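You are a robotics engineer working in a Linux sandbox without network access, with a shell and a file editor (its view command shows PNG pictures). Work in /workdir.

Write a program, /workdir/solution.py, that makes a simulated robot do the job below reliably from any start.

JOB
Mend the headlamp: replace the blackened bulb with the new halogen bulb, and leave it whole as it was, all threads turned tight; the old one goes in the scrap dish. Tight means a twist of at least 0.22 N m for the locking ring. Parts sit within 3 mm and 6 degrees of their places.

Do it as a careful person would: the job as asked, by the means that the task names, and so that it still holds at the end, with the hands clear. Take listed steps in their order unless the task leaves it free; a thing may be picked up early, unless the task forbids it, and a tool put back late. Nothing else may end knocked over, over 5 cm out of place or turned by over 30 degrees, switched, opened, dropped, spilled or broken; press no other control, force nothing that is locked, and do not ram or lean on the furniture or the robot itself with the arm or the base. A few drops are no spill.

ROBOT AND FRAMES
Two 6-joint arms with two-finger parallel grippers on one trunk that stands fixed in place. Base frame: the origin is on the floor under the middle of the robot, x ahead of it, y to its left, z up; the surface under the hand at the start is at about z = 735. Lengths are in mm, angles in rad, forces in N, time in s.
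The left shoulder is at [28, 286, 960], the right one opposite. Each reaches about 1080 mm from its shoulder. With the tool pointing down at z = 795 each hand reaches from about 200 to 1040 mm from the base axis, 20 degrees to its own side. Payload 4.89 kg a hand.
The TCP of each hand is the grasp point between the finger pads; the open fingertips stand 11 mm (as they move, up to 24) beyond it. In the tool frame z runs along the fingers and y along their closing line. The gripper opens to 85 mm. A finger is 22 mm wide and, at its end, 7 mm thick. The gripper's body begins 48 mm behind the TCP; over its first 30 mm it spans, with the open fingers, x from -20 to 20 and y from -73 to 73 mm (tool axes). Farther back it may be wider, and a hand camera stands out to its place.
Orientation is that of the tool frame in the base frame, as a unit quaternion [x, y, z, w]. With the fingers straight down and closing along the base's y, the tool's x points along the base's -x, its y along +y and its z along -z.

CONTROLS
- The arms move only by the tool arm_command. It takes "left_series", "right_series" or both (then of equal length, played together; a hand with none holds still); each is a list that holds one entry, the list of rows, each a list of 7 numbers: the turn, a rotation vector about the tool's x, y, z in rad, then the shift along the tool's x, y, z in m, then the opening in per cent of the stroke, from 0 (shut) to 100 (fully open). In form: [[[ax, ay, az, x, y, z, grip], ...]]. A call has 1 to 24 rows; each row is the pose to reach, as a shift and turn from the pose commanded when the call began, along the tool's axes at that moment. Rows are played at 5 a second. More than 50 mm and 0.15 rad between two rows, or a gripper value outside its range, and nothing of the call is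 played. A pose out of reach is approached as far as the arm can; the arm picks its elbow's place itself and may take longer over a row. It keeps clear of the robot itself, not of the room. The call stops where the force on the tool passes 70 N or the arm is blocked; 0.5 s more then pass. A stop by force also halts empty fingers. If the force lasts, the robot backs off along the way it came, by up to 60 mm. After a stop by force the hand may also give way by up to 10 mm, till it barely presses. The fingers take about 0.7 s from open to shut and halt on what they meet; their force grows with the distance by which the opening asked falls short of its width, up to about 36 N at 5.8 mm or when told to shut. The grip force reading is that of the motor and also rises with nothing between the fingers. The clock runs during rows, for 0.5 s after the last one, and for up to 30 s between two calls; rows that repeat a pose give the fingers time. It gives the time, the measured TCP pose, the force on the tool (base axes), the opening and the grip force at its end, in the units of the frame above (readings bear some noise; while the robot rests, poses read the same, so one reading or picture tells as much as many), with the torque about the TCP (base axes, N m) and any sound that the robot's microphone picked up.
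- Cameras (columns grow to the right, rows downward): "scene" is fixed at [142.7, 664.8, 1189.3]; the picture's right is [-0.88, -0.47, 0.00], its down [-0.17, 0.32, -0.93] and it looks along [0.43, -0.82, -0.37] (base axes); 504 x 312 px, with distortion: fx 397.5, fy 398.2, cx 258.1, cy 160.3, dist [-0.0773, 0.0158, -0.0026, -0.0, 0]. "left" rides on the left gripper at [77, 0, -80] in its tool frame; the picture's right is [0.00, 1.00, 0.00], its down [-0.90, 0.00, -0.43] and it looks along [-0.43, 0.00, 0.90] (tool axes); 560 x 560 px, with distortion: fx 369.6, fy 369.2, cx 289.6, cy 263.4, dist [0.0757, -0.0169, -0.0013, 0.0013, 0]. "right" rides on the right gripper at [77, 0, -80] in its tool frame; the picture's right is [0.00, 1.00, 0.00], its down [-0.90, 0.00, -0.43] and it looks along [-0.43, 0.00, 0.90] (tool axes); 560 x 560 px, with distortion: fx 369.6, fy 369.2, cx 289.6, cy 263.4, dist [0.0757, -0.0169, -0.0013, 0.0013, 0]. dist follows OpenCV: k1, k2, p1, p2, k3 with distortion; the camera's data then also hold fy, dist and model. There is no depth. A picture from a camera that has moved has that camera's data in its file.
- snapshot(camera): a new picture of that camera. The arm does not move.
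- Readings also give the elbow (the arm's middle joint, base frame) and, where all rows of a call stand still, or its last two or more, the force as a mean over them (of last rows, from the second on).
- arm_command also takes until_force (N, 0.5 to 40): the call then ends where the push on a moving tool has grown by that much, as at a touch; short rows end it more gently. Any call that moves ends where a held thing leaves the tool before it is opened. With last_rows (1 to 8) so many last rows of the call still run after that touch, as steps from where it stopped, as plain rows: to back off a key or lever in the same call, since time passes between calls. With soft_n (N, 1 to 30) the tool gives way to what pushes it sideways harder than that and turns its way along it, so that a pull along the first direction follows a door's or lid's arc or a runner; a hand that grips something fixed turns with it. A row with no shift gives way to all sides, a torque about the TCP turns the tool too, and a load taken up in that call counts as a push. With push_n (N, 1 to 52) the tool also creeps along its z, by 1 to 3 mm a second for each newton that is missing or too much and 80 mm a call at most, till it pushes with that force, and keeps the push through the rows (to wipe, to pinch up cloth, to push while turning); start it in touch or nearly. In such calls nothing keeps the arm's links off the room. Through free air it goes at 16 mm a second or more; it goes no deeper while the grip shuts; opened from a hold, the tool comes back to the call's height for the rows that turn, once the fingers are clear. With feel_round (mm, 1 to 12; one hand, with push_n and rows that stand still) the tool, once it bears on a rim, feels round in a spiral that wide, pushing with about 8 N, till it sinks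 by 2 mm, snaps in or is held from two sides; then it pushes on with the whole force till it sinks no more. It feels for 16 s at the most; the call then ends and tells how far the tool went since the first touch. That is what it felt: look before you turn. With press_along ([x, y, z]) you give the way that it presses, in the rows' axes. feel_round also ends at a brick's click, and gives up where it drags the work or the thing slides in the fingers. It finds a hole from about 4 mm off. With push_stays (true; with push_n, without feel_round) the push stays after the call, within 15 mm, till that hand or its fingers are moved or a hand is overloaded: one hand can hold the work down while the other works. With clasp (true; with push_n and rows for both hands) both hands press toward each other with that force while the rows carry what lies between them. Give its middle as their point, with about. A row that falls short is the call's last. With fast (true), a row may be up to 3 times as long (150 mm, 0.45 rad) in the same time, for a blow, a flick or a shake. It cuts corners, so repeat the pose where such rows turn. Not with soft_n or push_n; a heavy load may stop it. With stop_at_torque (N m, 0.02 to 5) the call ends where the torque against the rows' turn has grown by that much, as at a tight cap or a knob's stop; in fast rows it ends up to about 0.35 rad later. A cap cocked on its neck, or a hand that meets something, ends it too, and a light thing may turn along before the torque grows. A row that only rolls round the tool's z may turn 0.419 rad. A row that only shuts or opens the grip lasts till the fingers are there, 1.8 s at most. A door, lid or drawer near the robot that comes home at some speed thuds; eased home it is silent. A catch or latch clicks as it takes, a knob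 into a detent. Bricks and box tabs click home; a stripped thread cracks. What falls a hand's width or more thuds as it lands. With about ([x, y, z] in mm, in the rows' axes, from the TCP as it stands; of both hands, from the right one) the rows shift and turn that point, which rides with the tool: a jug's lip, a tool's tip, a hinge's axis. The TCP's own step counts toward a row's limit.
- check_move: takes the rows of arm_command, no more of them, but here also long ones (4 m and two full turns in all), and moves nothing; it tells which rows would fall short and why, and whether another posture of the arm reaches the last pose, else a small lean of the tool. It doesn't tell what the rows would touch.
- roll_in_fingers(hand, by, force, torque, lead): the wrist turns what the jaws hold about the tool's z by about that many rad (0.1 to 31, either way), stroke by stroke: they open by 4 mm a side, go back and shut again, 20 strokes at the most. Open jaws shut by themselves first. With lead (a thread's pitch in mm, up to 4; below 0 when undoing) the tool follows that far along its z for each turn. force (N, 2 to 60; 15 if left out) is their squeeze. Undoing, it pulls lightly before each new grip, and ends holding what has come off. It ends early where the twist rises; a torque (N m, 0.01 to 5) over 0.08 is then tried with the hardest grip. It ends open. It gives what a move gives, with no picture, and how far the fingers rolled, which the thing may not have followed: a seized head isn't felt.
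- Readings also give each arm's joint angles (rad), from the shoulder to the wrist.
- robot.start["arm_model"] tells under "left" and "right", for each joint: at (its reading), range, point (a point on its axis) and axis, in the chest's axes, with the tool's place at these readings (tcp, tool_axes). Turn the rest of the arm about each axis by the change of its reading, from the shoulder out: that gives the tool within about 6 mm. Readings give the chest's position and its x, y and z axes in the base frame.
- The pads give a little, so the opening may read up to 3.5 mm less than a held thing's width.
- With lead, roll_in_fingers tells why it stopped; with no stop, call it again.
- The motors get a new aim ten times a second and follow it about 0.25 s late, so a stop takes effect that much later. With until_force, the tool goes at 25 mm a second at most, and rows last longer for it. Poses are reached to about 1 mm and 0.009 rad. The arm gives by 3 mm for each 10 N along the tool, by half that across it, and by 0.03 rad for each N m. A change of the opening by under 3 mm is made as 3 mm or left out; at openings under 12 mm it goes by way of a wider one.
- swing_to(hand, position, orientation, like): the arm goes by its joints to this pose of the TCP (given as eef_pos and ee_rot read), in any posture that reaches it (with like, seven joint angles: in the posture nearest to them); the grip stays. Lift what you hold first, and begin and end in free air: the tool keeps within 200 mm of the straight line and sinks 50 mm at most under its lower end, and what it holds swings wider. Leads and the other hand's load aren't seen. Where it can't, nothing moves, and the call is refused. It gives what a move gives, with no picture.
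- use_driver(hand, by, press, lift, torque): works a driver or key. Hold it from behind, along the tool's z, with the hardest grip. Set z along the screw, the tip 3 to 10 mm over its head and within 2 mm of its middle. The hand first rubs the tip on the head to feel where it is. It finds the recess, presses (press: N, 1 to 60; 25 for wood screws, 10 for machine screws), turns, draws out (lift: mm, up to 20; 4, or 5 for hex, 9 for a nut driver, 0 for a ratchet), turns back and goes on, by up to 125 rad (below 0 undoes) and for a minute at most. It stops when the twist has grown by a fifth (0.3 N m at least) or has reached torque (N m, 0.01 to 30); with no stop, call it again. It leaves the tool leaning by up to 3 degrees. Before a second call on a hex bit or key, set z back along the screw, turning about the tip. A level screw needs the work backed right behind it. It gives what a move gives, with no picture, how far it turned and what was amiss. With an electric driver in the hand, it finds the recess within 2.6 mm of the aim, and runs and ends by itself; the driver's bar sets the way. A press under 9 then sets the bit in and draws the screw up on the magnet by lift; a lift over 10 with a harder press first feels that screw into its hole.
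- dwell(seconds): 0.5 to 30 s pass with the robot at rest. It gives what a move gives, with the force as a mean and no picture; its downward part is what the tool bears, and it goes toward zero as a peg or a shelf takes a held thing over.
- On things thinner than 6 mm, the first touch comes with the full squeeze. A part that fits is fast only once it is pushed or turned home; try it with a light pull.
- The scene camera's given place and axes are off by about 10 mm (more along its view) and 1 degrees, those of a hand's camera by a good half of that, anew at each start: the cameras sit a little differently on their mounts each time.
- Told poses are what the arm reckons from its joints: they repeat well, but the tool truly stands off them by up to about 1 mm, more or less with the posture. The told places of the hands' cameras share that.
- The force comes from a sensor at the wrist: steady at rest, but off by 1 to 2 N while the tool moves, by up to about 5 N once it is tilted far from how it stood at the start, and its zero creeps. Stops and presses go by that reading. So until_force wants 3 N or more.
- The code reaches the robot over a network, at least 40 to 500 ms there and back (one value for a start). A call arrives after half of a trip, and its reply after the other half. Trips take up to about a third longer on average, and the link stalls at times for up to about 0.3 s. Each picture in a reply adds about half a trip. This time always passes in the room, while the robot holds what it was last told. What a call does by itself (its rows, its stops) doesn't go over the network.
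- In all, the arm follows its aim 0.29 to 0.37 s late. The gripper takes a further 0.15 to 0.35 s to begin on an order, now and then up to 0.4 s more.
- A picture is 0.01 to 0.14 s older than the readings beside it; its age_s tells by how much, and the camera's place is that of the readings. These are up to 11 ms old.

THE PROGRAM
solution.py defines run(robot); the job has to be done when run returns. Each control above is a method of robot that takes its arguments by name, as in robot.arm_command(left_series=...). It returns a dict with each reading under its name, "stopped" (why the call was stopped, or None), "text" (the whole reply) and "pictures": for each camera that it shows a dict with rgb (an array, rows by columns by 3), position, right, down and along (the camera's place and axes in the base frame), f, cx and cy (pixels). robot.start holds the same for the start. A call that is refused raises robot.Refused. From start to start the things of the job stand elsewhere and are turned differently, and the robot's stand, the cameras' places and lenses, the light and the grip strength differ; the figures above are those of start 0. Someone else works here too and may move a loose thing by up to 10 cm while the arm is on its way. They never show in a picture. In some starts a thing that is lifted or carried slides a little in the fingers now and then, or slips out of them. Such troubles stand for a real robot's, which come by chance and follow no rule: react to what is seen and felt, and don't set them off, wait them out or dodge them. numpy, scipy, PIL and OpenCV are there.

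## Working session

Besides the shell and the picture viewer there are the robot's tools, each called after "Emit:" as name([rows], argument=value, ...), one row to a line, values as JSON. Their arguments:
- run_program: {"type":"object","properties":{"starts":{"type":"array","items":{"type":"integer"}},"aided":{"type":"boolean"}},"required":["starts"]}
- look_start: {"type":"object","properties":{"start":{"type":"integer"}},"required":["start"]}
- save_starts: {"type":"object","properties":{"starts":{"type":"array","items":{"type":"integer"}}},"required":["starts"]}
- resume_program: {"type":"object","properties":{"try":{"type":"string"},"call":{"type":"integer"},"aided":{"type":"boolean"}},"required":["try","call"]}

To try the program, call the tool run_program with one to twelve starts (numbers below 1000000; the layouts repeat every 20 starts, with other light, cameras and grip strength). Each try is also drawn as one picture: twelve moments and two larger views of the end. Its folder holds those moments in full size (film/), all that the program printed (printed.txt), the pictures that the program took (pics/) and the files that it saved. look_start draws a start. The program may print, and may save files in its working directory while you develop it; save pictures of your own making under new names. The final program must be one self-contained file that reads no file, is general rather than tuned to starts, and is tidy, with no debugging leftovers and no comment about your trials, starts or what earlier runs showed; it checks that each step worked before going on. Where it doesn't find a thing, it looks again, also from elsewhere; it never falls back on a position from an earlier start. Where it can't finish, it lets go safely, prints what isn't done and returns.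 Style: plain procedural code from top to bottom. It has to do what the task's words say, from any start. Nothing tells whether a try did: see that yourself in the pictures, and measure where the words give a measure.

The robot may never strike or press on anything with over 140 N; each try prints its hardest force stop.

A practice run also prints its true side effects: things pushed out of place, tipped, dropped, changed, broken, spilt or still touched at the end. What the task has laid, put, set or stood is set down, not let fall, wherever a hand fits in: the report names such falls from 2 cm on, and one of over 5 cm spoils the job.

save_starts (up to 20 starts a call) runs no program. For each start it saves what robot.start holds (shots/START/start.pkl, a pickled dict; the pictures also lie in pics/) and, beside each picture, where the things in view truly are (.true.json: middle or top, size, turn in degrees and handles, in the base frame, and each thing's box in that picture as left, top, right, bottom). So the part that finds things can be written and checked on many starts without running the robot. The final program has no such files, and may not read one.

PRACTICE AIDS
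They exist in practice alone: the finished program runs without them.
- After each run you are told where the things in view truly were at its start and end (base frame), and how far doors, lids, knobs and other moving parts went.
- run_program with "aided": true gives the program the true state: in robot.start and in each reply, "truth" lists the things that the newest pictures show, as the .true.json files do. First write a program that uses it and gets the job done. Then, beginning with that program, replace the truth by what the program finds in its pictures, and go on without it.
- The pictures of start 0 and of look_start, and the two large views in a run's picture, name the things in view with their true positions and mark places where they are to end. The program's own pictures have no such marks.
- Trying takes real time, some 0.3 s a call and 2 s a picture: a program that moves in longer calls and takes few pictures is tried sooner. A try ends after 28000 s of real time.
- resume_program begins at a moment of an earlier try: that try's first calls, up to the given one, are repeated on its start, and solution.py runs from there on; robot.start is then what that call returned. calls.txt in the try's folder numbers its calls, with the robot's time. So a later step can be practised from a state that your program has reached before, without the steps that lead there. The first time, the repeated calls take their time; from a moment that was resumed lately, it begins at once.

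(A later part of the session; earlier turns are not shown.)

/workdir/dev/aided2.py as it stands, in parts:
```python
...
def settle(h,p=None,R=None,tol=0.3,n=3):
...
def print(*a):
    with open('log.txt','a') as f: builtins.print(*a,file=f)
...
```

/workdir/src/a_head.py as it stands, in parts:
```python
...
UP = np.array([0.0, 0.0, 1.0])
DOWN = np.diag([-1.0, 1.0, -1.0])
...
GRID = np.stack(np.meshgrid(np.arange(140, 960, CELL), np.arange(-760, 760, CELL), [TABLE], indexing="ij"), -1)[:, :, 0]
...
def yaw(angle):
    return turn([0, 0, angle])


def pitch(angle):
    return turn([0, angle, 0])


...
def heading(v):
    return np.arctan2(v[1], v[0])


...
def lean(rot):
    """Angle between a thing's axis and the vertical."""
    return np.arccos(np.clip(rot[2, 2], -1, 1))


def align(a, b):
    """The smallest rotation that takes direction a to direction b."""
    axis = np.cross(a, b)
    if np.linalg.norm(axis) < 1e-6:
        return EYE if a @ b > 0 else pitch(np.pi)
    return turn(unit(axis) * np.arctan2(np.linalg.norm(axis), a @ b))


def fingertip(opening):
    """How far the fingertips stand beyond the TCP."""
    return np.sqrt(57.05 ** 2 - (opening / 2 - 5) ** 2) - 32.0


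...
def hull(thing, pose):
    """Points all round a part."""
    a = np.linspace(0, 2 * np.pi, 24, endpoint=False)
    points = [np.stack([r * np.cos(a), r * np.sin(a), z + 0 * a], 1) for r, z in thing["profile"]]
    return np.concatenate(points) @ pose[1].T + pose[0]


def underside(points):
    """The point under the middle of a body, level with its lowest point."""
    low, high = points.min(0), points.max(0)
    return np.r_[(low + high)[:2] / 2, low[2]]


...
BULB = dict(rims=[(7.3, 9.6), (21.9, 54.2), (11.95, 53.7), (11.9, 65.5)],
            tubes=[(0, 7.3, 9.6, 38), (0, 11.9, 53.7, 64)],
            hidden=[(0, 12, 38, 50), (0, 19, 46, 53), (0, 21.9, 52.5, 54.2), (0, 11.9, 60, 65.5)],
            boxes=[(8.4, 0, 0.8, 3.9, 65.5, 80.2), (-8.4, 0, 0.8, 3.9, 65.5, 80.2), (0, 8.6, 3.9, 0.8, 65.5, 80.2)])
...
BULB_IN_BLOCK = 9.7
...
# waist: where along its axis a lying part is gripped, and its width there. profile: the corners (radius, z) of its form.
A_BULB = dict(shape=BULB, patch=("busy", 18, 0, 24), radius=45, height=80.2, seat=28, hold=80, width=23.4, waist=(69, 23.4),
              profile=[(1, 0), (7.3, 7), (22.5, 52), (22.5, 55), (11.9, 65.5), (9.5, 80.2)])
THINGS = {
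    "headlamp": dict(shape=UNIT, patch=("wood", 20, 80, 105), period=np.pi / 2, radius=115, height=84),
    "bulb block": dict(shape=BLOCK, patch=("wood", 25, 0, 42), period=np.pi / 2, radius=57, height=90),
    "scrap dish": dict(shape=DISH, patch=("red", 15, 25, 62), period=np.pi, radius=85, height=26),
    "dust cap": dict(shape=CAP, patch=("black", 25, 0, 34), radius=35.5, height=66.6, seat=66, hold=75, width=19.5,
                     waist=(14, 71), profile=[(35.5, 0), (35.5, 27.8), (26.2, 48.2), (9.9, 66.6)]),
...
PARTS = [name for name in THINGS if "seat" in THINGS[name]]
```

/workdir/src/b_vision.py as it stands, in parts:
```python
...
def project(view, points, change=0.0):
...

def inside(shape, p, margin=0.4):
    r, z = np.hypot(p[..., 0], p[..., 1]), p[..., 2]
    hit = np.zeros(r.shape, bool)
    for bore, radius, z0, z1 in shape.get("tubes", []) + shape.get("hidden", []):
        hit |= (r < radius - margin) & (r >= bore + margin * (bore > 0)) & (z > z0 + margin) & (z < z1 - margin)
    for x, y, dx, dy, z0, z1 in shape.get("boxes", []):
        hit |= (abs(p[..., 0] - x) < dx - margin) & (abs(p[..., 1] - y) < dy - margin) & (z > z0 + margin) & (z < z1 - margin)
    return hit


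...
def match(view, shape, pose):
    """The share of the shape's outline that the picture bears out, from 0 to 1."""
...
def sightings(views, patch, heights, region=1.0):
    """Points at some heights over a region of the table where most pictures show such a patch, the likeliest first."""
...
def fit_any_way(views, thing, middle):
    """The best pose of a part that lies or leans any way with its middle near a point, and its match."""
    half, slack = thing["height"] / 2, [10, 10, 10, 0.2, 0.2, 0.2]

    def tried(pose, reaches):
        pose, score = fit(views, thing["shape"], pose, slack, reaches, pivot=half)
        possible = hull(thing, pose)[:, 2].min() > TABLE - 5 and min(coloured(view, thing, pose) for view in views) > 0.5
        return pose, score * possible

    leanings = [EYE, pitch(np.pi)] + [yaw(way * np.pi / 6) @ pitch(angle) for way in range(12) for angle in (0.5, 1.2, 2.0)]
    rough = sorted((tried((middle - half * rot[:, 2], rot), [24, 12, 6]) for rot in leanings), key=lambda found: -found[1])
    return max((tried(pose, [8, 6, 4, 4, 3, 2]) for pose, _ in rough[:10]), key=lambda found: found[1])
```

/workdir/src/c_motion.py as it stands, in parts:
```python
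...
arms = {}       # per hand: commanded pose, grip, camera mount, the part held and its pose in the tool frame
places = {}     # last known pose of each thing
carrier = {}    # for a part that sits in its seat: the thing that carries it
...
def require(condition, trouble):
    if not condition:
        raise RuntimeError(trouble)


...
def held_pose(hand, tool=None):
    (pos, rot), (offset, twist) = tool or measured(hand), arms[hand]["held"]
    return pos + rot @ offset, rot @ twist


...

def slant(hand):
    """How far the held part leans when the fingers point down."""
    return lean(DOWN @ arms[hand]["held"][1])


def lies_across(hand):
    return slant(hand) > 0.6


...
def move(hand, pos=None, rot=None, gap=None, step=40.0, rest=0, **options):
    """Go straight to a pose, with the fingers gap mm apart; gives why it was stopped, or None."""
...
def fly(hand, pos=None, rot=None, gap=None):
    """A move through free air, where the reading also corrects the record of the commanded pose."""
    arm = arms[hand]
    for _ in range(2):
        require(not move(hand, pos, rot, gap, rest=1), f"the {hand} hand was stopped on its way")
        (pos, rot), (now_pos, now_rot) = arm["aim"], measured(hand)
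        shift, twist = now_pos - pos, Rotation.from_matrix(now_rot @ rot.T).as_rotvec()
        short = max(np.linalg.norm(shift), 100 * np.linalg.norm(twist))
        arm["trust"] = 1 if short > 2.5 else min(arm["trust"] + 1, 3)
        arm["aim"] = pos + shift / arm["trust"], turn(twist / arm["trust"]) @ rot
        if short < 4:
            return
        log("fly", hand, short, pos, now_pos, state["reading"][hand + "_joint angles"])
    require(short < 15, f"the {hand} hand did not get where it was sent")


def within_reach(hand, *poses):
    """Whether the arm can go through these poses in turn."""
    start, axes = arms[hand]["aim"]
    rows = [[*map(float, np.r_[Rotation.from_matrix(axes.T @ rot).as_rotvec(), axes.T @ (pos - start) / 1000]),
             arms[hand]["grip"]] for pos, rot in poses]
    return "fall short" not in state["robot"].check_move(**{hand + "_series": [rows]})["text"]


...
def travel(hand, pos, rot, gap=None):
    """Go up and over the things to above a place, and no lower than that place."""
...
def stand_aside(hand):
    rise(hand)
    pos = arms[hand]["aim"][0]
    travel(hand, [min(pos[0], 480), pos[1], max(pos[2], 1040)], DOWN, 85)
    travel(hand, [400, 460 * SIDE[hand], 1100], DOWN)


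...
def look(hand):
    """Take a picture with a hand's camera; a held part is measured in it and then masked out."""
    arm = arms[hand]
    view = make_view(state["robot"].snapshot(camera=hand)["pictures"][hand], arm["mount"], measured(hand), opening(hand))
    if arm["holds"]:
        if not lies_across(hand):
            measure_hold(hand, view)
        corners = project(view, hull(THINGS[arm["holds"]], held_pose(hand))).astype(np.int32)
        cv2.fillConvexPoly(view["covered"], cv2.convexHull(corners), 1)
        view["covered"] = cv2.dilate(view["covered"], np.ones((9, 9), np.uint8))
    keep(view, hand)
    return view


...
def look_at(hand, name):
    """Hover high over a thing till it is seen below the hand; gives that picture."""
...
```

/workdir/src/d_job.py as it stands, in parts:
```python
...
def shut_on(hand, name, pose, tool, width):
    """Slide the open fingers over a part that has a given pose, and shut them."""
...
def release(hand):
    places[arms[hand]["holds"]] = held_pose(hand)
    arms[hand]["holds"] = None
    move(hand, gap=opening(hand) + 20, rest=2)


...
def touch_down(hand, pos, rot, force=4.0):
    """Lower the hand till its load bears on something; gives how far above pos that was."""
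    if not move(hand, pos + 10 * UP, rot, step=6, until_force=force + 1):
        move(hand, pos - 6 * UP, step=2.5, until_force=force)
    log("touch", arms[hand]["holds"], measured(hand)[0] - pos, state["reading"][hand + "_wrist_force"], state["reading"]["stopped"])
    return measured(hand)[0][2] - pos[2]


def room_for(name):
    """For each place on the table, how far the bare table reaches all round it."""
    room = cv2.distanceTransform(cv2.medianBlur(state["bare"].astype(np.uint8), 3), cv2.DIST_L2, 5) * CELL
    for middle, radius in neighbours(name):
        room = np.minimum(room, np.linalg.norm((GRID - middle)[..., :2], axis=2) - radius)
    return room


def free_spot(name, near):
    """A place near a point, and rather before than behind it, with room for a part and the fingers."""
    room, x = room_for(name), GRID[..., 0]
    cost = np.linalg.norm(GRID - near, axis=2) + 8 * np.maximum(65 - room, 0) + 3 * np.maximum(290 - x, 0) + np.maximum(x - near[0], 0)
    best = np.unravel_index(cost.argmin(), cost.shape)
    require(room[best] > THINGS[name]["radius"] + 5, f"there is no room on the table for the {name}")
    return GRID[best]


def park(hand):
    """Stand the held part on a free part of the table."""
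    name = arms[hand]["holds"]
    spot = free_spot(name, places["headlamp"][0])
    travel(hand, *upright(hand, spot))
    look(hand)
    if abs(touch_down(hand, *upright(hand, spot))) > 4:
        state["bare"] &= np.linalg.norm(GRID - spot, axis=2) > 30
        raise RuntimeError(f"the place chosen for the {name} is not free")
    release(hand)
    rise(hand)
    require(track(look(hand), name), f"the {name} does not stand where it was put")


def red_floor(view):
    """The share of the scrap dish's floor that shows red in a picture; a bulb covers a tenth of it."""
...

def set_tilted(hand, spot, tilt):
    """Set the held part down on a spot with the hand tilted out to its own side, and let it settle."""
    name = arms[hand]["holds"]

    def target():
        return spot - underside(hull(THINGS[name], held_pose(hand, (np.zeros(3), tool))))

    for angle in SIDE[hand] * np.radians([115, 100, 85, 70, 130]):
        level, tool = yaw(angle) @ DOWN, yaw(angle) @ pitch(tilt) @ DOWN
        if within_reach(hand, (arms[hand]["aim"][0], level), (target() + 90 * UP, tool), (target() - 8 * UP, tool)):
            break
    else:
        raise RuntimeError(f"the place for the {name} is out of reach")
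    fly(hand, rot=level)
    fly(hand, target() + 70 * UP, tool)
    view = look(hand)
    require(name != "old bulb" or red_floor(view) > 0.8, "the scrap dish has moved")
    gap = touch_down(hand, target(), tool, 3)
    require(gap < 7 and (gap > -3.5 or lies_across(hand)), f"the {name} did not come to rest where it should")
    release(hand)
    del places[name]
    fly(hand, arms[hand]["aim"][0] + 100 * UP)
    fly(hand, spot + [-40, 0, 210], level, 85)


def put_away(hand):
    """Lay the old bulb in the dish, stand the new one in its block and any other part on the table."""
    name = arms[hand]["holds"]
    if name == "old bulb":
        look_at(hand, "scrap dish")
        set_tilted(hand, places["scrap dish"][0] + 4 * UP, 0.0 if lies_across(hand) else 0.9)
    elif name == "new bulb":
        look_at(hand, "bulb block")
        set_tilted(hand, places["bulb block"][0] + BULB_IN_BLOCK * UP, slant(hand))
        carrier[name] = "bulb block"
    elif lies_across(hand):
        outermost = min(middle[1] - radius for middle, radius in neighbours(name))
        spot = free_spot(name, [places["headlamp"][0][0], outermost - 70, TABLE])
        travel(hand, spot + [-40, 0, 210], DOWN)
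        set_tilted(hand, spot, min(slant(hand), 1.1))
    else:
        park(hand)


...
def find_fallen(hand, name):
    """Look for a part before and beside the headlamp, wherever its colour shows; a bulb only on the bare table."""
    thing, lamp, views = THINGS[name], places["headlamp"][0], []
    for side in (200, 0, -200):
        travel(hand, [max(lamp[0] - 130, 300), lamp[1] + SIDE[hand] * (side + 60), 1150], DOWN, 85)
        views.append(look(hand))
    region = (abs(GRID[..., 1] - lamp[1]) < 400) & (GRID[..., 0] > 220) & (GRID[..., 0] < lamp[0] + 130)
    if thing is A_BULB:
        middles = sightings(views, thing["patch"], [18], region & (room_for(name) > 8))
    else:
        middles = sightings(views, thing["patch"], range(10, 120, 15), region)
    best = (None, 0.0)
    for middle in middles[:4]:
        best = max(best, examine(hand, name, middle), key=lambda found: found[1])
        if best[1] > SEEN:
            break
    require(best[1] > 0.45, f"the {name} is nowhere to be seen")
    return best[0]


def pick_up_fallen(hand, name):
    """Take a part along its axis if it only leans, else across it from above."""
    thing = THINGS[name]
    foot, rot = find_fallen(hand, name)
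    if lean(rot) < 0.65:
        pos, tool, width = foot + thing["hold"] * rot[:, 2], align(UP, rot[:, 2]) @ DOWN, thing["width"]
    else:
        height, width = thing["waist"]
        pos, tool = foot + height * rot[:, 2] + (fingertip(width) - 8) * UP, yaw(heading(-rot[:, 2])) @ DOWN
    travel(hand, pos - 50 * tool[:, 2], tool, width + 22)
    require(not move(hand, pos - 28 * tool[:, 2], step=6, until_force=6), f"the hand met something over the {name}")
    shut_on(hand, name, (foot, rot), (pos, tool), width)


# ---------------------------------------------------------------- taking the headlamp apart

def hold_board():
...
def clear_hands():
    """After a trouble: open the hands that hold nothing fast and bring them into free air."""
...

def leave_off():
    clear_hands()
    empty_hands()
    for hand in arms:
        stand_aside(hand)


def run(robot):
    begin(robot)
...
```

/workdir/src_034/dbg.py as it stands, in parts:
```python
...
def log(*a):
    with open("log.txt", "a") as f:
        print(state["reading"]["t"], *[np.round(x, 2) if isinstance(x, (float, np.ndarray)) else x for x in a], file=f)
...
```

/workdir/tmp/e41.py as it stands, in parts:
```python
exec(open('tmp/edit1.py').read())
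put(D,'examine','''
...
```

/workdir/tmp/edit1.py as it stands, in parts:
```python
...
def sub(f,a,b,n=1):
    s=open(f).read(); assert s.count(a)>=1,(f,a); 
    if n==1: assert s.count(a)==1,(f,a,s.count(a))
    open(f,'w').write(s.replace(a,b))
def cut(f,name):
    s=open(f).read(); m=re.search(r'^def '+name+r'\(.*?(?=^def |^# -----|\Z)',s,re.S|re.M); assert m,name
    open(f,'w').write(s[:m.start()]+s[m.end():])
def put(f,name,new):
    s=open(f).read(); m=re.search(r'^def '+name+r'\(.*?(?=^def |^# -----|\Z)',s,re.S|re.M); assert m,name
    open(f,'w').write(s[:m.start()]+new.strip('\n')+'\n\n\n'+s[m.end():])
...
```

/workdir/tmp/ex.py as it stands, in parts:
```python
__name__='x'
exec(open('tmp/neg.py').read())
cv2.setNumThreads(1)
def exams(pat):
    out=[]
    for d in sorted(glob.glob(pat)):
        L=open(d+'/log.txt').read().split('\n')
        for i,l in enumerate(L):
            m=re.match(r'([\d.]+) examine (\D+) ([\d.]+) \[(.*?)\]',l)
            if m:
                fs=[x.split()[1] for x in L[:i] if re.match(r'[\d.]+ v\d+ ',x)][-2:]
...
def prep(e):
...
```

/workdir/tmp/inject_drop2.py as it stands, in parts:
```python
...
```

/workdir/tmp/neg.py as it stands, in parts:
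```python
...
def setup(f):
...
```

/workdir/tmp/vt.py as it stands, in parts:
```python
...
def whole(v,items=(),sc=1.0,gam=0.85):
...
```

```bash
cd /workdir && grep -v ' v[0-9]* ' runs/036_start6/log.txt | tail -42 | cut -c1-220; echo; grep -v ' v[0-9]* ' runs/036_start4/log.txt | sed -n '/DROP dust/,$p' | grep -v '^[0-9.]* track' | cut -c1-200 | head -80
```

```text
72.4 track bulb block 0.88 [ 569.17 -310.23  735.  ] 19.11
72.4 ===== done find the things
75.7 track headlamp 0.91 [514.3 -84.9 735. ] 0.16
75.7 track dust cap 0.88 [514.22 -84.94 801.04] 0.0
77.9 track headlamp 0.92 [514.39 -85.02 735.  ] 0.06
77.9 track dust cap 0.91 [514.29 -85.05 801.12] -0.0
85.2 grasp dust cap 19.6 [ 0.21  0.05 -0.42] [-0.3, 1.2, 0.8]
94.8 touch None [-0.86  0.66  0.11] [0.0, -0.5, 1.0] stopped in row 7 (left hand): the force on the tool changed by as much as was asked; the commanded pose now lies on the row's line, as far along as the tool got
94.8 board [0.567, 0.555, 0.0, 2.26, 3.295, 1.47, -0.192]
100.7 pulled None                                pop [-0.5, -0.1, -0.8] [1.000e-02 5.000e-02 3.028e+01]
103.7 fly left 11.52 [422.7   6.2 915.6] [424.7   5.2 904.3] [0.557, 0.195, 0.0, 2.265, 2.939, 1.464, -0.202]
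117.4 DROP dust cap [ 371.62 -179.04  935.72]
120.0 TROUBLE take off the dust cap the dust cap slipped out of the fingers
126.2 track headlamp 0.56 [514.6  -85.02 735.  ] 0.03
144.6 examine dust cap 0.86 [ 372. -180.  760.] [ 371.54 -179.21  735.39] 0.54 0.05
157.9 grasp dust cap 19.6 [ 0.96 -0.14 -0.18] [-0.1, -0.1, -0.1]
161.3 in hand dust cap 0.82 [ 0.89  0.29 17.82] [ 0.01 -0.28]
169.9 touch dust cap [ 0.3  -0.1  -0.12] [0.0, -0.5, 0.3] stopped in row 7 (right hand): the force on the tool changed by as much as was asked; the commanded pose now lies on the row's line, as far along as the tool got
173.9 track dust cap 0.87 [ 363.58 -183.66  735.  ] 0.01
173.9 ===== done take off the dust cap
176.8 track headlamp 0.88 [514.37 -85.24 735.  ] 0.09
176.8 track locking ring 0.85 [514.41 -85.31 807.04] -0.0
179.0 track headlamp 0.86 [514.41 -85.33 735.  ] 0.08
179.0 track locking ring 0.82 [514.4  -85.39 807.15] -0.0
186.0 grasp locking ring 44.8 [ 0.6  -0.21  0.15] [1.9, 1.4, 0.2]
257.4 roll None -14.0 [514.7 -85.3 854.3] 66.8 [0.02, -0.08, -0.02] None
278.7 roll it has come off its thread and is still held -4.71 [515.  -85.3 860.7] 44.8 [0.01, -0.02, -0.04] None
284.8 DROP locking ring [424.74  60.34 903.6 ]
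287.4 TROUBLE unscrew the locking ring the locking ring slipped out of the fingers
296.6 track headlamp 0.68 [513.92 -85.   735.  ] 0.14
296.6 track locking ring 0.47 [513.62 -85.01 807.  ] 0.0
314.1 examine locking ring 0.71 [428.  76. 760.] [429.83  75.61 767.55] 177.7 -0.92
332.1 grasp locking ring 61.2 [0.17 0.44 0.33] [-0.6, -0.1, 0.2]
346.0 TROUBLE unscrew the locking ring the right hand was stopped on its way
350.7 TROUBLE unscrew the locking ring the right hand was stopped on its way
353.6 TROUBLE unscrew the locking ring the right hand was stopped on its way
356.7 TROUBLE unscrew the locking ring the right hand was stopped on its way
360.6 TROUBLE take the hands away the right hand was stopped on its way
365.2 TROUBLE take the hands away the right hand was stopped on its way
368.2 TROUBLE take the hands away the right hand was stopped on its way
383.4 TROUBLE take the hands away the right hand was stopped on its way
401.4 TROUBLE take the hands away the right hand was stopped on its way

114.5 DROP dust cap [354.98 175.45 936.53]
117.0 TROUBLE take off the dust cap the dust cap slipped out of the fingers
140.3 examine dust cap 0.87 [352. 176. 760.] [354.28 175.59 734.99] 0.66 -0.42
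153.6 grasp dust cap 19.6 [ 0.15  0.42 -0.28] [0.3, 0.5, 0.9]
157.1 in hand dust cap 0.85 [-0.03 -0.43 17.72] [ 0.22 -0.29]
165.5 touch dust cap [ 0.46  0.38 -0.41] [0.0, -0.3, 2.0] stopped in row 7 (right hand): the force on the tool changed by as much as was asked; the commanded pose now lies on the row's line, as far al
169.4 ===== done take off the dust cap
181.3 grasp locking ring 44.8 [-0.26  0.05 -0.05] [-0.2, -0.4, 0.8]
253.8 roll None -14.0 [415.   14.7 855.3] 66.8 [0.07, 0.02, 0.01] None
262.9 roll it has come off its thread and is still held -1.92 [414.6  14.3 861.2] 44.8 [-0.02, -0.1, -0.02] None
269.5 DROP locking ring [ 320.94 -128.48  903.9 ]
272.3 TROUBLE unscrew the locking ring the locking ring slipped out of the fingers
301.4 examine locking ring 0.82 [ 312. -116.  745.] [ 315.34 -114.66  736.02] 0.36 0.83
315.3 grasp locking ring 44.0 [-0.33  0.11  0.38] [-0.7, 0.1, 3.8]
318.9 in hand locking ring 0.7 [-0.54  0.28 18.38] [-0.08  0.01]
327.2 touch locking ring [0.77 0.38 1.22] [0.0, -0.1, 1.2] stopped in row 6 (right hand): the force on the tool changed by as much as was asked; the commanded pose now lies on the row's line, as far a
331.2 ===== done unscrew the locking ring
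342.6 grasp pressure collar 32.4 [ 0.69 -0.01 -0.07] [0.1, -0.3, 0.5]
349.3 DROP pressure collar [ 340.62 -234.79  891.4 ]
351.9 TROUBLE take off the pressure collar the pressure collar slipped out of the fingers
374.9 examine pressure collar 0.86 [ 336. -232.  745.] [ 338.77 -233.31  735.24] 0.55 0.01
388.7 grasp pressure collar 32.4 [ 0.25 -0.29  0.27] [-0.9, -0.6, 1.6]
392.2 in hand pressure collar 0.84 [ 0.32 -0.05 26.76] [ 0.42 -0.16]
400.1 touch pressure collar [ 0.08 -0.12  0.24] [0.0, 0.2, 1.0] stopped in row 6 (right hand): the force on the tool changed by as much as was asked; the commanded pose now lies on the row's line, as 
404.2 ===== done take off the pressure collar
423.0 grasp old bulb 23.6 [ 0.38  0.54 -0.35] [0.1, -0.9, 0.4]
429.5 DROP old bulb [450.6  181.26 922.64]
432.1 TROUBLE put the old bulb in the scrap dish the old bulb slipped out of the fingers
440.8 dish 1.0 1.0
459.8 examine old bulb 0.51 [412. 188. 753.] [442.81 155.43 741.9 ] 74.16 -0.5
465.9 examine old bulb 0.22 [428. 168. 753.] [446.38 160.94 734.71] 63.57 -3.71
471.6 examine old bulb 0.3 [392. 204. 753.] [358.49 197.05 777.55] 110.87 1.93
477.7 examine old bulb 0.21 [308. 176. 753.] [304.14 181.68 822.58] 173.85 6.82
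490.4 TROUBLE put the old bulb in the scrap dish the fingers met something on the way to the old bulb
501.6 dish 1.0 1.0
520.6 examine old bulb 0.27 [408. 188. 753.] [361.01 193.95 786.91] 122.37 0.96
526.5 examine old bulb 0.19 [428. 172. 753.] [445.9  159.18 738.98] 69.29 -0.38
532.2 examine old bulb 0.24 [392. 208. 753.] [339.62 219.58 757.66] 73.92 15.44
538.2 examine old bulb 0.2 [308. 180. 753.] [302.83 182.3  820.38] 173.44 4.63
538.2 TROUBLE put the old bulb in the scrap dish the old bulb is nowhere to be seen
548.2 dish 1.0 1.0
567.6 examine old bulb 0.26 [408. 188. 753.] [421.64 193.89 778.81] 80.44 30.26
573.6 examine old bulb 0.21 [428. 172. 753.] [441.3  154.82 738.84] 65.07 0.17
579.1 examine old bulb 0.24 [392. 208. 753.] [361.91 166.99 780.12] 111.57 3.98
585.1 examine old bulb 0.2 [308. 180. 753.] [302.89 181.96 820.66] 173.54 4.9
585.1 TROUBLE put the old bulb in the scrap dish the old bulb is nowhere to be seen
595.4 dish 1.0 1.0
614.9 examine old bulb 0.28 [408. 188. 753.] [429.57 150.79 736.95] 65.88 -1.85
620.7 examine old bulb 0.22 [428. 172. 753.] [440.99 154.38 739.62] 65.51 0.88
626.5 examine old bulb 0.33 [392. 208. 753.] [374.97 230.79 770.02] 106.71 -2.32
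633.1 examine old bulb 0.21 [316. 160. 753.] [367.16 199.54 743.43] 77.49 -2.24
633.1 TROUBLE put the old bulb in the scrap dish the old bulb is nowhere to be seen
```

View /workdir/runs/036_start6/film.png

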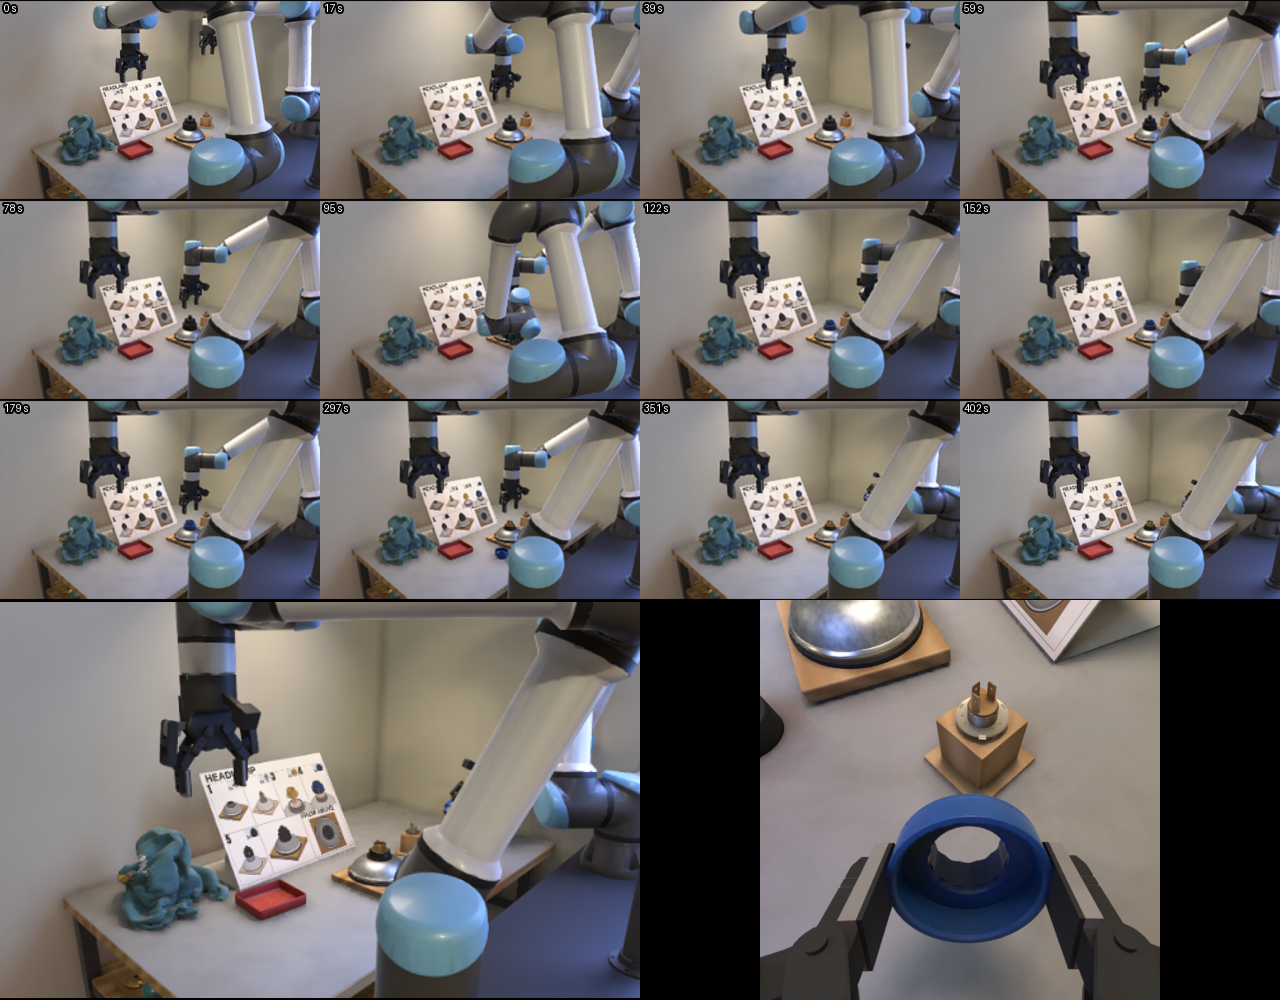

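```bash
cd /workdir && ls runs/036_start6 | head -20; tail -32 runs/036_start6/calls.txt | cut -c1-330
```

```text
calls.txt
film
film.png
log.txt
pics
printed.txt
solution.py
v001.pkl
v002.pkl
v003.pkl
v004.pkl
v005.pkl
v006.pkl
v007.pkl
v008.pkl
v009.pkl
v010.pkl
v011.pkl
v012.pkl
v013.pkl
118 334.1 s arm_command
119 338.8 s arm_command
120 339.2 s check_move
121 343.4 s arm_command
122 346.0 s arm_command
123 347.7 s arm_command
124 349.4 s arm_command
125 350.7 s arm_command
126 352.3 s arm_command
127 353.6 s arm_command
128 355.3 s arm_command
129 356.7 s arm_command
130 359.2 s arm_command
131 360.6 s arm_command
132 362.1 s arm_command
133 363.8 s arm_command
134 365.2 s arm_command
135 366.8 s arm_command
136 368.2 s arm_command
137 369.9 s arm_command
138 371.4 s arm_command
139 375.3 s arm_command
140 375.8 s check_move
141 379.9 s arm_command
142 383.4 s arm_command
143 385.8 s arm_command
144 387.4 s arm_command
145 389.0 s arm_command
146 393.4 s arm_command
147 393.9 s check_move
148 398.0 s arm_command
149 401.4 s arm_command
```

```bash
cd /workdir && cat > tmp/x3.py <<'EOF'
exec(open('tmp/ex.py').read())
ims=[]
for e in exams('runs/036_start4'):
    if e['t'] in (459.8,465.9,520.6):
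        V=prep(e); po,q=fit_any_way(V,THINGS[e['name']],e['mid']); print(e['t'],q,po[0]); ims.append(np.hstack([whole(v,[(BULB,po)],sc=0.8) for v in V]))
cv2.imwrite('tmp/o.png',np.vstack(ims[:2]))
EOF
python3 tmp/x3.py
```

```text
459.8 0.5045680955183036 [442.99 155.58 741.53]
465.9 0.22326295189291667 [446.42 160.71 734.87]
520.6 0.27399475061134837 [360.83 194.15 787.16]
```

View /workdir/tmp/o.png

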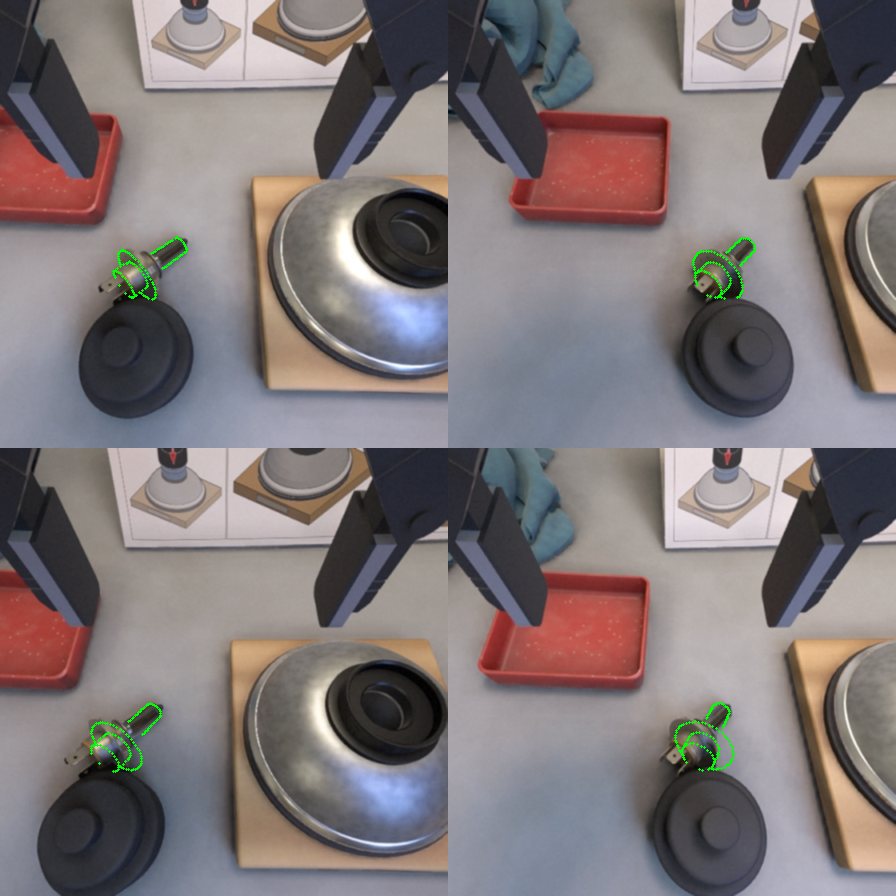

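```bash
cd /workdir && cat > solution.py <<'EOF'
def run(robot):
    print(robot.start["text"][:1500])
    print(robot.start["stopped"])
    import pickle
    pickle.dump(robot.start["arm_model"] if "arm_model" in robot.start else None, open("m.pkl","wb"))
EOF
```

```text
(no output)
```

Emit:
resume_program(try="036_start6", call=122)

```text
start 6: the program ran to its end; ended at 346 s after 0 calls; force stops 0; side effects: hl ring is still touched; picture: runs/037_start6/film.png
truly, at the start (base frame, mm): 
truly, at the end (base frame, mm): 
t: 346.0
left_eef_pos: [401.2, 459.5, 1100.2]
left_ee_rot: [0.002, 1.0, 0.001, 0.001]
left_wrist_force: [0.3, 0.4, 0.0]
left_ft_torque: [-0.06, 0.03, 0.03]
left_opening: 85.2
left_gripper_force: 0.0
left_joint angles: [-0.517, -0.429, 0.0, 2.011, 1.585, 1.571, -0.518]
left_elbow: [-90.0, 327.0, 1347.0]
right_eef_pos: [501.5, -444.8, 859.4]
right_ee_rot: [0.756, 0.484, 0.371, -0.238]
right_wrist_force: [0.9, 0.4, 1.1]
right_ft_torque: [-0.19, 0.1, 0.04]
right_opening: 61.2
right_gripper_force: 41.2
right_joint angles: [-0.834, 0.192, 0.0, 2.354, 2.077, 0.756, 0.963]
right_elbow: [120.1, -474.8, 1377.0]
right joints allow a turn about the tool's z of: [2.094, -4.014]
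the right forearm leant on something, up to 79 N
chest position: [-0.1, 0.3, 960.1]
chest axes: [[1.0, 0.0, -0.0001], [0.0, 1.0, -0.0004], [0.0001, 0.0004, 1.0]]
stops so far: 1
stopped in row 9 (right hand): the arm was blocked; the commanded pose is now the measured one
stopped in row 9 (right hand): the arm was blocked; the commanded pose is now the measured one
```

```bash
cd /workdir && cat > tmp/e42.py <<'EOF'
exec(open('tmp/edit1.py').read())
put(D,'set_tilted','''
def tilt_over(hand, spot, tilt):
    """Hold the part over a spot with the wrist leaning to the left; gives the picture from there."""
    for angle in np.radians([115, 100, 85, 70, 130]):
        level, tool = yaw(angle) @ DOWN, yaw(angle) @ pitch(tilt) @ DOWN
        pos = spot - load_underside(hand, tool)
        if within_reach(hand, (arms[hand]["aim"][0], level), (pos + 90 * UP, tool), (pos - 8 * UP, tool)):
            fly(hand, rot=level)
            fly(hand, pos + 70 * UP, tool)
            return look(hand)
    raise RuntimeError(f"the place for the {arms[hand]['holds']} is out of reach")


def lay_down(hand, spot):
    """Lower the held part onto the spot below it as it hangs, and let it settle."""
    name, tool = arms[hand]["holds"], arms[hand]["aim"][1]
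    gap = touch_down(hand, spot - load_underside(hand, tool), tool, 3)
    require(gap < 7 and (gap > -3.5 or lies_across(hand)), f"the {name} did not come to rest where it should")
    release(hand)
    del places[name]
    fly(hand, arms[hand]["aim"][0] + 100 * UP)
    fly(hand, spot + [-40, 0, 210], align(tool[:, 2], -UP) @ tool, 85)


def put_down(hand):
    """Set the held part on the table: a bulb on its side, any other part as upright as the wrist allows."""
    name = arms[hand]["holds"]
    if THINGS[name] is A_BULB:
        tilt = max(slant(hand) - 1.2, 0) if lies_across(hand) else 0.9
    elif lies_across(hand):
        tilt = min(slant(hand), 0.75)
    else:
        return park(hand)
    spot = free_spot(name, places["headlamp"][0] - [120, 100, 0], 100)
    travel(hand, spot + [-40, 0, 210], DOWN)
    tilt_over(hand, spot, tilt)
    lay_down(hand, spot)
''')
put(D,'put_away','''
def put_away(hand):
    """Lay the old bulb in the dish, stand the new one in its block, and set any other part on the table."""
    name = arms[hand]["holds"]
    if name == "old bulb":
        look_at(hand, "scrap dish")
        spot = places["scrap dish"][0] + 4 * UP
        require(red_floor(tilt_over(hand, spot, 0.0 if lies_across(hand) else 0.9)) > 0.8, "the scrap dish has moved")
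        lay_down(hand, spot)
    elif name == "new bulb" and slant(hand) < 1.05:
        look_at(hand, "bulb block")
        spot = places["bulb block"][0] + BULB_IN_BLOCK * UP
        tilt_over(hand, spot, slant(hand))
        lay_down(hand, spot)
        carrier[name] = "bulb block"
    else:
        put_down(hand)
''')
sub(D,'''def free_spot(name, near):
    """A place near a point, and rather before than behind it, with room for a part and the fingers."""''','''def free_spot(name, near, wanted):
    """A place for a part near a point, and rather before than behind it, if possible with the room wanted."""''')
sub(D,'8 * np.maximum(65 - room, 0)','8 * np.maximum(wanted - room, 0)')
sub(D,'spot = free_spot(name, places["headlamp"][0])','spot = free_spot(name, places["headlamp"][0], 65)')
put(D,'leave_off','''
def leave_off():
    clear_hands()
    for hand, arm in arms.items():
        if arm["holds"]:
            put_down(hand)
        stand_aside(hand)
''')
put(D,'pick_up_fallen','''
def pick_up_fallen(hand, name):
    """Take a part along its axis if it only leans, else across it, with the hand tilted toward the part's top."""
    thing = THINGS[name]
    foot, rot = find_fallen(hand, name)
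    if lean(rot) < 0.55:
        tool, width = align(UP, rot[:, 2]) @ DOWN, thing["width"]
        pos = foot + thing["hold"] * rot[:, 2]
    else:
        toward = heading(-rot[:, 2] if lean(rot) < 2.9 else foot - places["headlamp"][0] * [0, 1, 0])
        tool, (height, width) = yaw(toward) @ pitch(-0.45) @ DOWN, thing["waist"]
        pos = foot + height * rot[:, 2] - (fingertip(width) - 8) * tool[:, 2]
    travel(hand, pos - 50 * tool[:, 2], tool, width + 22)
    require(not move(hand, pos - 28 * tool[:, 2], step=6, until_force=6), f"the hand met something over the {name}")
    shut_on(hand, name, (foot, rot), (pos, tool), width)
''')
sub(D,'''        toward = heading(-rot[:, 2] if lean(rot) < 2.9 else foot - places["headlamp"][0] * [0, 1, 0])
''','''        toward = heading(-rot[:, 2] if lean(rot) < 2.9 else places["headlamp"][0] - foot)
''')
sub(D,'''    if thing is A_BULB:
        middles = sightings(views, thing["patch"], [18], region & (room_for(name) > 8))
''','''    if thing is A_BULB:
        for view in views:
            for other in PARTS:
                if other in places and other not in carrier:
                    cover(view, THINGS[other], places[other])
        middles = sightings(views, thing["patch"], [18], region & (room_for(name) > 8))
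''')
sub(C,'''        corners = project(view, hull(THINGS[arm["holds"]], held_pose(hand))).astype(np.int32)
        cv2.fillConvexPoly(view["covered"], cv2.convexHull(corners), 1)
        view["covered"] = cv2.dilate(view["covered"], np.ones((9, 9), np.uint8))
''','''        cover(view, THINGS[arm["holds"]], held_pose(hand))
''')
sub(B,'''def inside(shape''','''def cover(view, thing, pose):
    """Mask a part out of a picture."""
    patch = np.zeros_like(view["covered"])
    cv2.fillConvexPoly(patch, cv2.convexHull(project(view, hull(thing, pose)).astype(np.int32)), 1)
    view["covered"] |= cv2.dilate(patch, np.ones((9, 9), np.uint8))


def inside(shape''')
sub(B,'[24, 12, 6]) for rot in leanings','[40, 12, 6]) for rot in leanings')
cut(A,'underside')
sub(C,'''def slant(hand):''','''def load_underside(hand, rot):
    """From the TCP, with the tool turned so, to the point under the held part's middle and level with its lowest point."""
    points = hull(THINGS[arms[hand]["holds"]], held_pose(hand, (np.zeros(3), rot)))
    low, high = points.min(0), points.max(0)
    return np.r_[(low + high)[:2] / 2, low[2]]


def slant(hand):''')
sub(C,'''    name = arms[hand]["holds"]
    hangs = -hull(THINGS[name], held_pose(hand, (np.zeros(3), rot)))[:, 2].min() if name else 0
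''','''    hangs = -load_underside(hand, rot)[2] if arms[hand]["holds"] else 0
''')
sub(C,'''        require(not move(hand, pos, rot, gap, rest=1), f"the {hand} hand was stopped on its way")
''','''        start, stopped = arm["aim"], move(hand, pos, rot, gap, rest=1)
        if stopped and "blocked" in stopped:
            move(hand, *start, until_force=10)
        require(not stopped, f"the {hand} hand was stopped on its way")
''')
sub(A,'waist=(69, 23.4)','waist=(70, 23.4)')
EOF
python3 tmp/e42.py && sed -n '/^def hull/,/^# ---/p' src/a_head.py && python3 build.py && cat > tmp/x3.py <<'EOF'
exec(open('tmp/ex.py').read())
for e in exams('runs/036_start*'):
    V=prep(e); t=time.time(); po,q=fit_any_way(V,THINGS[e['name']],e['mid']); print(e['t'],e['name'],e['q'],'%.2f'%q,po[0],'%.0f'%np.degrees(lean(po[1])),'%.1fs'%(time.time()-t))
# sightings with the parked parts covered
d='runs/036_start4'; L=open(d+'/log.txt').read().split('\n')
i=[k for k,l in enumerate(L) if l.startswith('459.8 examine')][0]
fs=[x.split()[1] for x in L[:i] if re.match(r'[\d.]+ v\d+ ',x)][-5:-2]
V=[setup(d+'/'+f+'.pkl') for f in fs]
for v in V:
    for o in PARTS:
        if o in places and o not in carrier: cover(v,THINGS[o],places[o])
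lamp=places['headlamp'][0]
room=np.min([np.linalg.norm((GRID-places[o][0])[...,:2],axis=2)-THINGS[o]['radius'] for o in places if o not in carrier],0)
region=(abs(GRID[..., 1] - lamp[1]) < 400) & (GRID[..., 0] > 220) & (GRID[..., 0] < lamp[0] + 130)&(room>8)
print(sightings(V,A_BULB['patch'],[18],region))
EOF
python3 tmp/x3.py
```

```text
def hull(thing, pose):
    """Points all round a part."""
    a = np.linspace(0, 2 * np.pi, 24, endpoint=False)
    points = [np.stack([r * np.cos(a), r * np.sin(a), z + 0 * a], 1) for r, z in thing["profile"]]
    return np.concatenate(points) @ pose[1].T + pose[0]


# ---------------------------------------------------------------- the things of the job
1216 lines
140.3 dust cap 0.87 0.87 [354.28 175.6  734.98] 1 1.8s
301.4 locking ring 0.82 0.83 [ 315.35 -114.66  735.99] 0 1.9s
374.9 pressure collar 0.86 0.86 [ 338.77 -233.31  735.25] 1 1.5s
459.8 old bulb 0.51 0.50 [442.99 155.58 741.53] 74 1.7s
465.9 old bulb 0.22 0.19 [427.53 212.17 743.35] 66 1.7s
471.6 old bulb 0.3 0.53 [444.78 158.63 739.26] 72 1.7s
477.7 old bulb 0.21 0.22 [295.85 189.17 809.81] 120 1.6s
520.6 old bulb 0.27 0.27 [360.83 194.15 787.16] 122 1.7s
526.5 old bulb 0.19 0.47 [442.5  154.83 742.83] 75 1.5s
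532.2 old bulb 0.24 0.31 [363.75 163.35 784.15] 124 1.7s
538.2 old bulb 0.2 0.21 [302.91 182.26 820.23] 174 1.5s
567.6 old bulb 0.26 0.28 [362.46 152.19 755.42] 68 1.6s
573.6 old bulb 0.21 0.51 [442.75 155.23 741.88] 74 1.4s
579.1 old bulb 0.24 0.34 [373.64 230.43 769.21] 105 1.6s
585.1 old bulb 0.2 0.22 [293.72 189.23 805.68] 114 1.5s
614.9 old bulb 0.28 0.29 [360.66 194.29 786.66] 122 1.5s
620.7 old bulb 0.22 0.50 [442.64 154.86 742.56] 74 1.5s
626.5 old bulb 0.33 0.23 [358.33 167.31 785.12] 118 1.5s
633.1 old bulb 0.21 0.23 [295.18 184.47 811.41] 119 1.5s
144.6 dust cap 0.86 0.86 [ 371.54 -179.2   735.42] 1 1.7s
314.1 locking ring 0.71 0.71 [429.84  75.62 767.57] 178 2.1s
[array([420., 180., 753.]), array([404., 200., 753.]), array([440., 164., 753.]), array([416., 156., 753.]), array([396., 176., 753.]), array([428., 204., 753.])]
```

```bash
cd /workdir && sed -i 's/require(best\[1\] > 0.45, f"the {name} is nowhere/require(best[1] > 0.42, f"the {name} is nowhere/' src/d_job.py && python3 build.py && python3 tmp/inject_drop2.py '{("locking ring","take_off"):0.95,("old bulb","scrap_old_bulb"):0.5,("new bulb","put_on"):0.4,("pressure collar","put_on"):0.5,("dust cap","put_on"):0.45}' && cat > tmp/ev.sh <<'EOF'
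#!/bin/bash
# events of a run after the first drop
for d in "$@"; do echo "== $d"; sed -n '/DROP/,$p' $d/log.txt | grep -E 'DROP|TROUBLE|examine|grasp|done|touch|dish|fly' | sed -E 's/ stopped in row.*//' | cut -c1-150; done
EOF
chmod +x tmp/ev.sh
```

```text
1216 lines
```

Emit:
run_program(starts=[6,9,11])

```text
start 6: the program ran to its end; ended at 668 s after 298 calls; force stops 0; side effects: none; picture: runs/038_start6/film.png
truly, at the start (base frame, mm): 
truly, at the end (base frame, mm): headlamp unit middle [515.0, -85.0, 777.0], turned -90.0 degrees; halogen bulb middle [524.0, -227.0, 753.0], turned -76.0 degrees; pressure collar middle [451.0, 84.0, 744.0], turned -90.0 degrees; locking ring middle [417.0, -236.0, 751.0], turned -96.0 degrees; blackened bulb middle [601.0, 203.0, 756.0], turned -97.0 degrees; scrap dish top [613.0, 186.0, 739.0], turned -96.0 degrees; bulb block middle [569.0, -311.0, 764.0], turned -71.0 degrees
Trying to unscrew the locking ring: the locking ring slipped out of the fingers.
Trying to put the old bulb in the scrap dish: the old bulb slipped out of the fingers.
Trying to fit the new bulb: the new bulb slipped out of the fingers.
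Trying to fit the new bulb: the new bulb is nowhere to be seen.
Trying to fit the new bulb: the new bulb is nowhere to be seen.
Trying to fit the new bulb: the new bulb is nowhere to be seen.
Trying to fit the new bulb: the new bulb is nowhere to be seen.
Not done: fit the new bulb; fit the pressure collar; screw the locking ring tight; press on the dust cap.

start 9: the program ran to its end; ended at 686 s after 356 calls; force stops 0; side effects: hl collar is still touched; picture: runs/038_start9/film.png
truly, at the start (base frame, mm): headlamp unit middle [465.0, 15.0, 777.0], turned -90.0 degrees; halogen bulb middle [501.0, -250.0, 785.0], turned -59.0 degrees; rubber dust cap middle [465.0, 15.0, 835.0], turned -90.0 degrees; scrap dish top [550.0, 281.0, 739.0], turned -88.0 degrees; scrap dish middle [550.0, 281.0, 748.0], turned -88.0 degrees; teal work t-shirt middle [753.0, 446.0, 778.0], its own corners (two of the hem, then the upper outer ends) [[629.0, 446.0, 744.0], [777.0, 459.0, 742.0], [663.0, 332.0, 737.0], [672.0, 507.0, 736.0]], the middle of its top edge [891.0, 415.0, 742.0], 14% lying open; headlamp leaflet middle [768.0, 19.0, 868.0], turned -77.0 degrees; bulb block middle [501.0, -251.0, 764.0], turned -59.0 degrees
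truly, at the end (base frame, mm): headlamp unit middle [465.0, 15.0, 777.0], turned -90.0 degrees; halogen bulb middle [467.0, 16.0, 803.0], turned -89.0 degrees; locking ring middle [388.0, -148.0, 751.0], turned -98.0 degrees; rubber dust cap middle [409.0, 187.0, 768.0], turned -88.0 degrees; blackened bulb middle [537.0, 299.0, 756.0], turned 33.0 degrees; scrap dish top [550.0, 281.0, 739.0], turned -88.0 degrees; bulb block middle [501.0, -252.0, 764.0], turned -59.0 degrees; scrap dish middle [550.0, 281.0, 748.0], turned -88.0 degrees
Trying to unscrew the locking ring: the locking ring slipped out of the fingers.
Trying to put the old bulb in the scrap dish: the old bulb slipped out of the fingers.
Trying to put the old bulb in the scrap dish: the fingers met something on the way to the old bulb.
Trying to fit the new bulb: the new bulb slipped out of the fingers.
Trying to fit the pressure collar: the pressure collar slipped out of the fingers.
Trying to fit the pressure collar: the pressure collar is nowhere to be seen.
Trying to fit the pressure collar: the pressure collar is nowhere to be seen.
Trying to fit the pressure collar: the pressure collar is nowhere to be seen.
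Trying to fit the pressure collar: the pressure collar is nowhere to be seen.
Not done: fit the pressure collar; screw the locking ring tight; press on the dust cap.

start 11: the program ran to its end; ended at 526 s after 284 calls; force stops 0; side effects: hl worn was dropped, not set down; picture: runs/038_start11/film.png
truly, at the start (base frame, mm): headlamp unit middle [415.0, -35.0, 777.0], turned -90.0 degrees; halogen bulb middle [414.0, -226.0, 785.0], turned -110.0 degrees; rubber dust cap middle [415.0, -35.0, 835.0], turned -90.0 degrees; scrap dish top [495.0, 232.0, 739.0], turned -97.0 degrees; headlamp leaflet middle [703.0, -79.0, 868.0], turned -94.0 degrees; scrap dish middle [495.0, 232.0, 748.0], turned -97.0 degrees; bulb block middle [413.0, -226.0, 764.0], turned -110.0 degrees; teal work t-shirt middle [704.0, 396.0, 778.0], its own corners (two of the hem, then the upper outer ends) [[579.0, 395.0, 744.0], [727.0, 409.0, 742.0], [613.0, 282.0, 737.0], [622.0, 457.0, 736.0]], the middle of its top edge [841.0, 365.0, 742.0], 14% lying open
truly, at the end (base frame, mm): headlamp unit middle [415.0, -35.0, 777.0], turned -90.0 degrees; halogen bulb middle [414.0, -226.0, 785.0], turned -110.0 degrees; pressure collar middle [344.0, 237.0, 744.0], turned -91.0 degrees; locking ring middle [308.0, -176.0, 751.0], turned -88.0 degrees; rubber dust cap middle [360.0, 137.0, 768.0], turned -90.0 degrees; blackened bulb middle [435.0, 133.0, 752.0], turned 110.0 degrees; scrap dish top [496.0, 232.0, 739.0], turned -97.0 degrees; bulb block middle [413.0, -226.0, 764.0], turned -110.0 degrees; scrap dish middle [496.0, 232.0, 748.0], turned -97.0 degrees; teal work t-shirt middle [704.0, 396.0, 778.0], its own corners (two of the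 hem, then the upper outer ends) [[579.0, 395.0, 744.0], [727.0, 409.0, 742.0], [613.0, 282.0, 737.0], [622.0, 457.0, 736.0]], the middle of its top edge [841.0, 365.0, 742.0], 14% lying open
Trying to unscrew the locking ring: the locking ring slipped out of the fingers.
Trying to unscrew the locking ring: the fingers missed the locking ring.
Trying to put the old bulb in the scrap dish: the old bulb slipped out of the fingers.
Trying to put the old bulb in the scrap dish: the old bulb is nowhere to be seen.
Trying to put the old bulb in the scrap dish: the fingers met something on the way to the old bulb.
Trying to put the old bulb in the scrap dish: the fingers met something on the way to the old bulb.
Trying to put the old bulb in the scrap dish: the fingers met something on the way to the old bulb.
Not done: put the old bulb in the scrap dish; fit the new bulb; fit the pressure collar; screw the locking ring tight; press on the dust cap.
```

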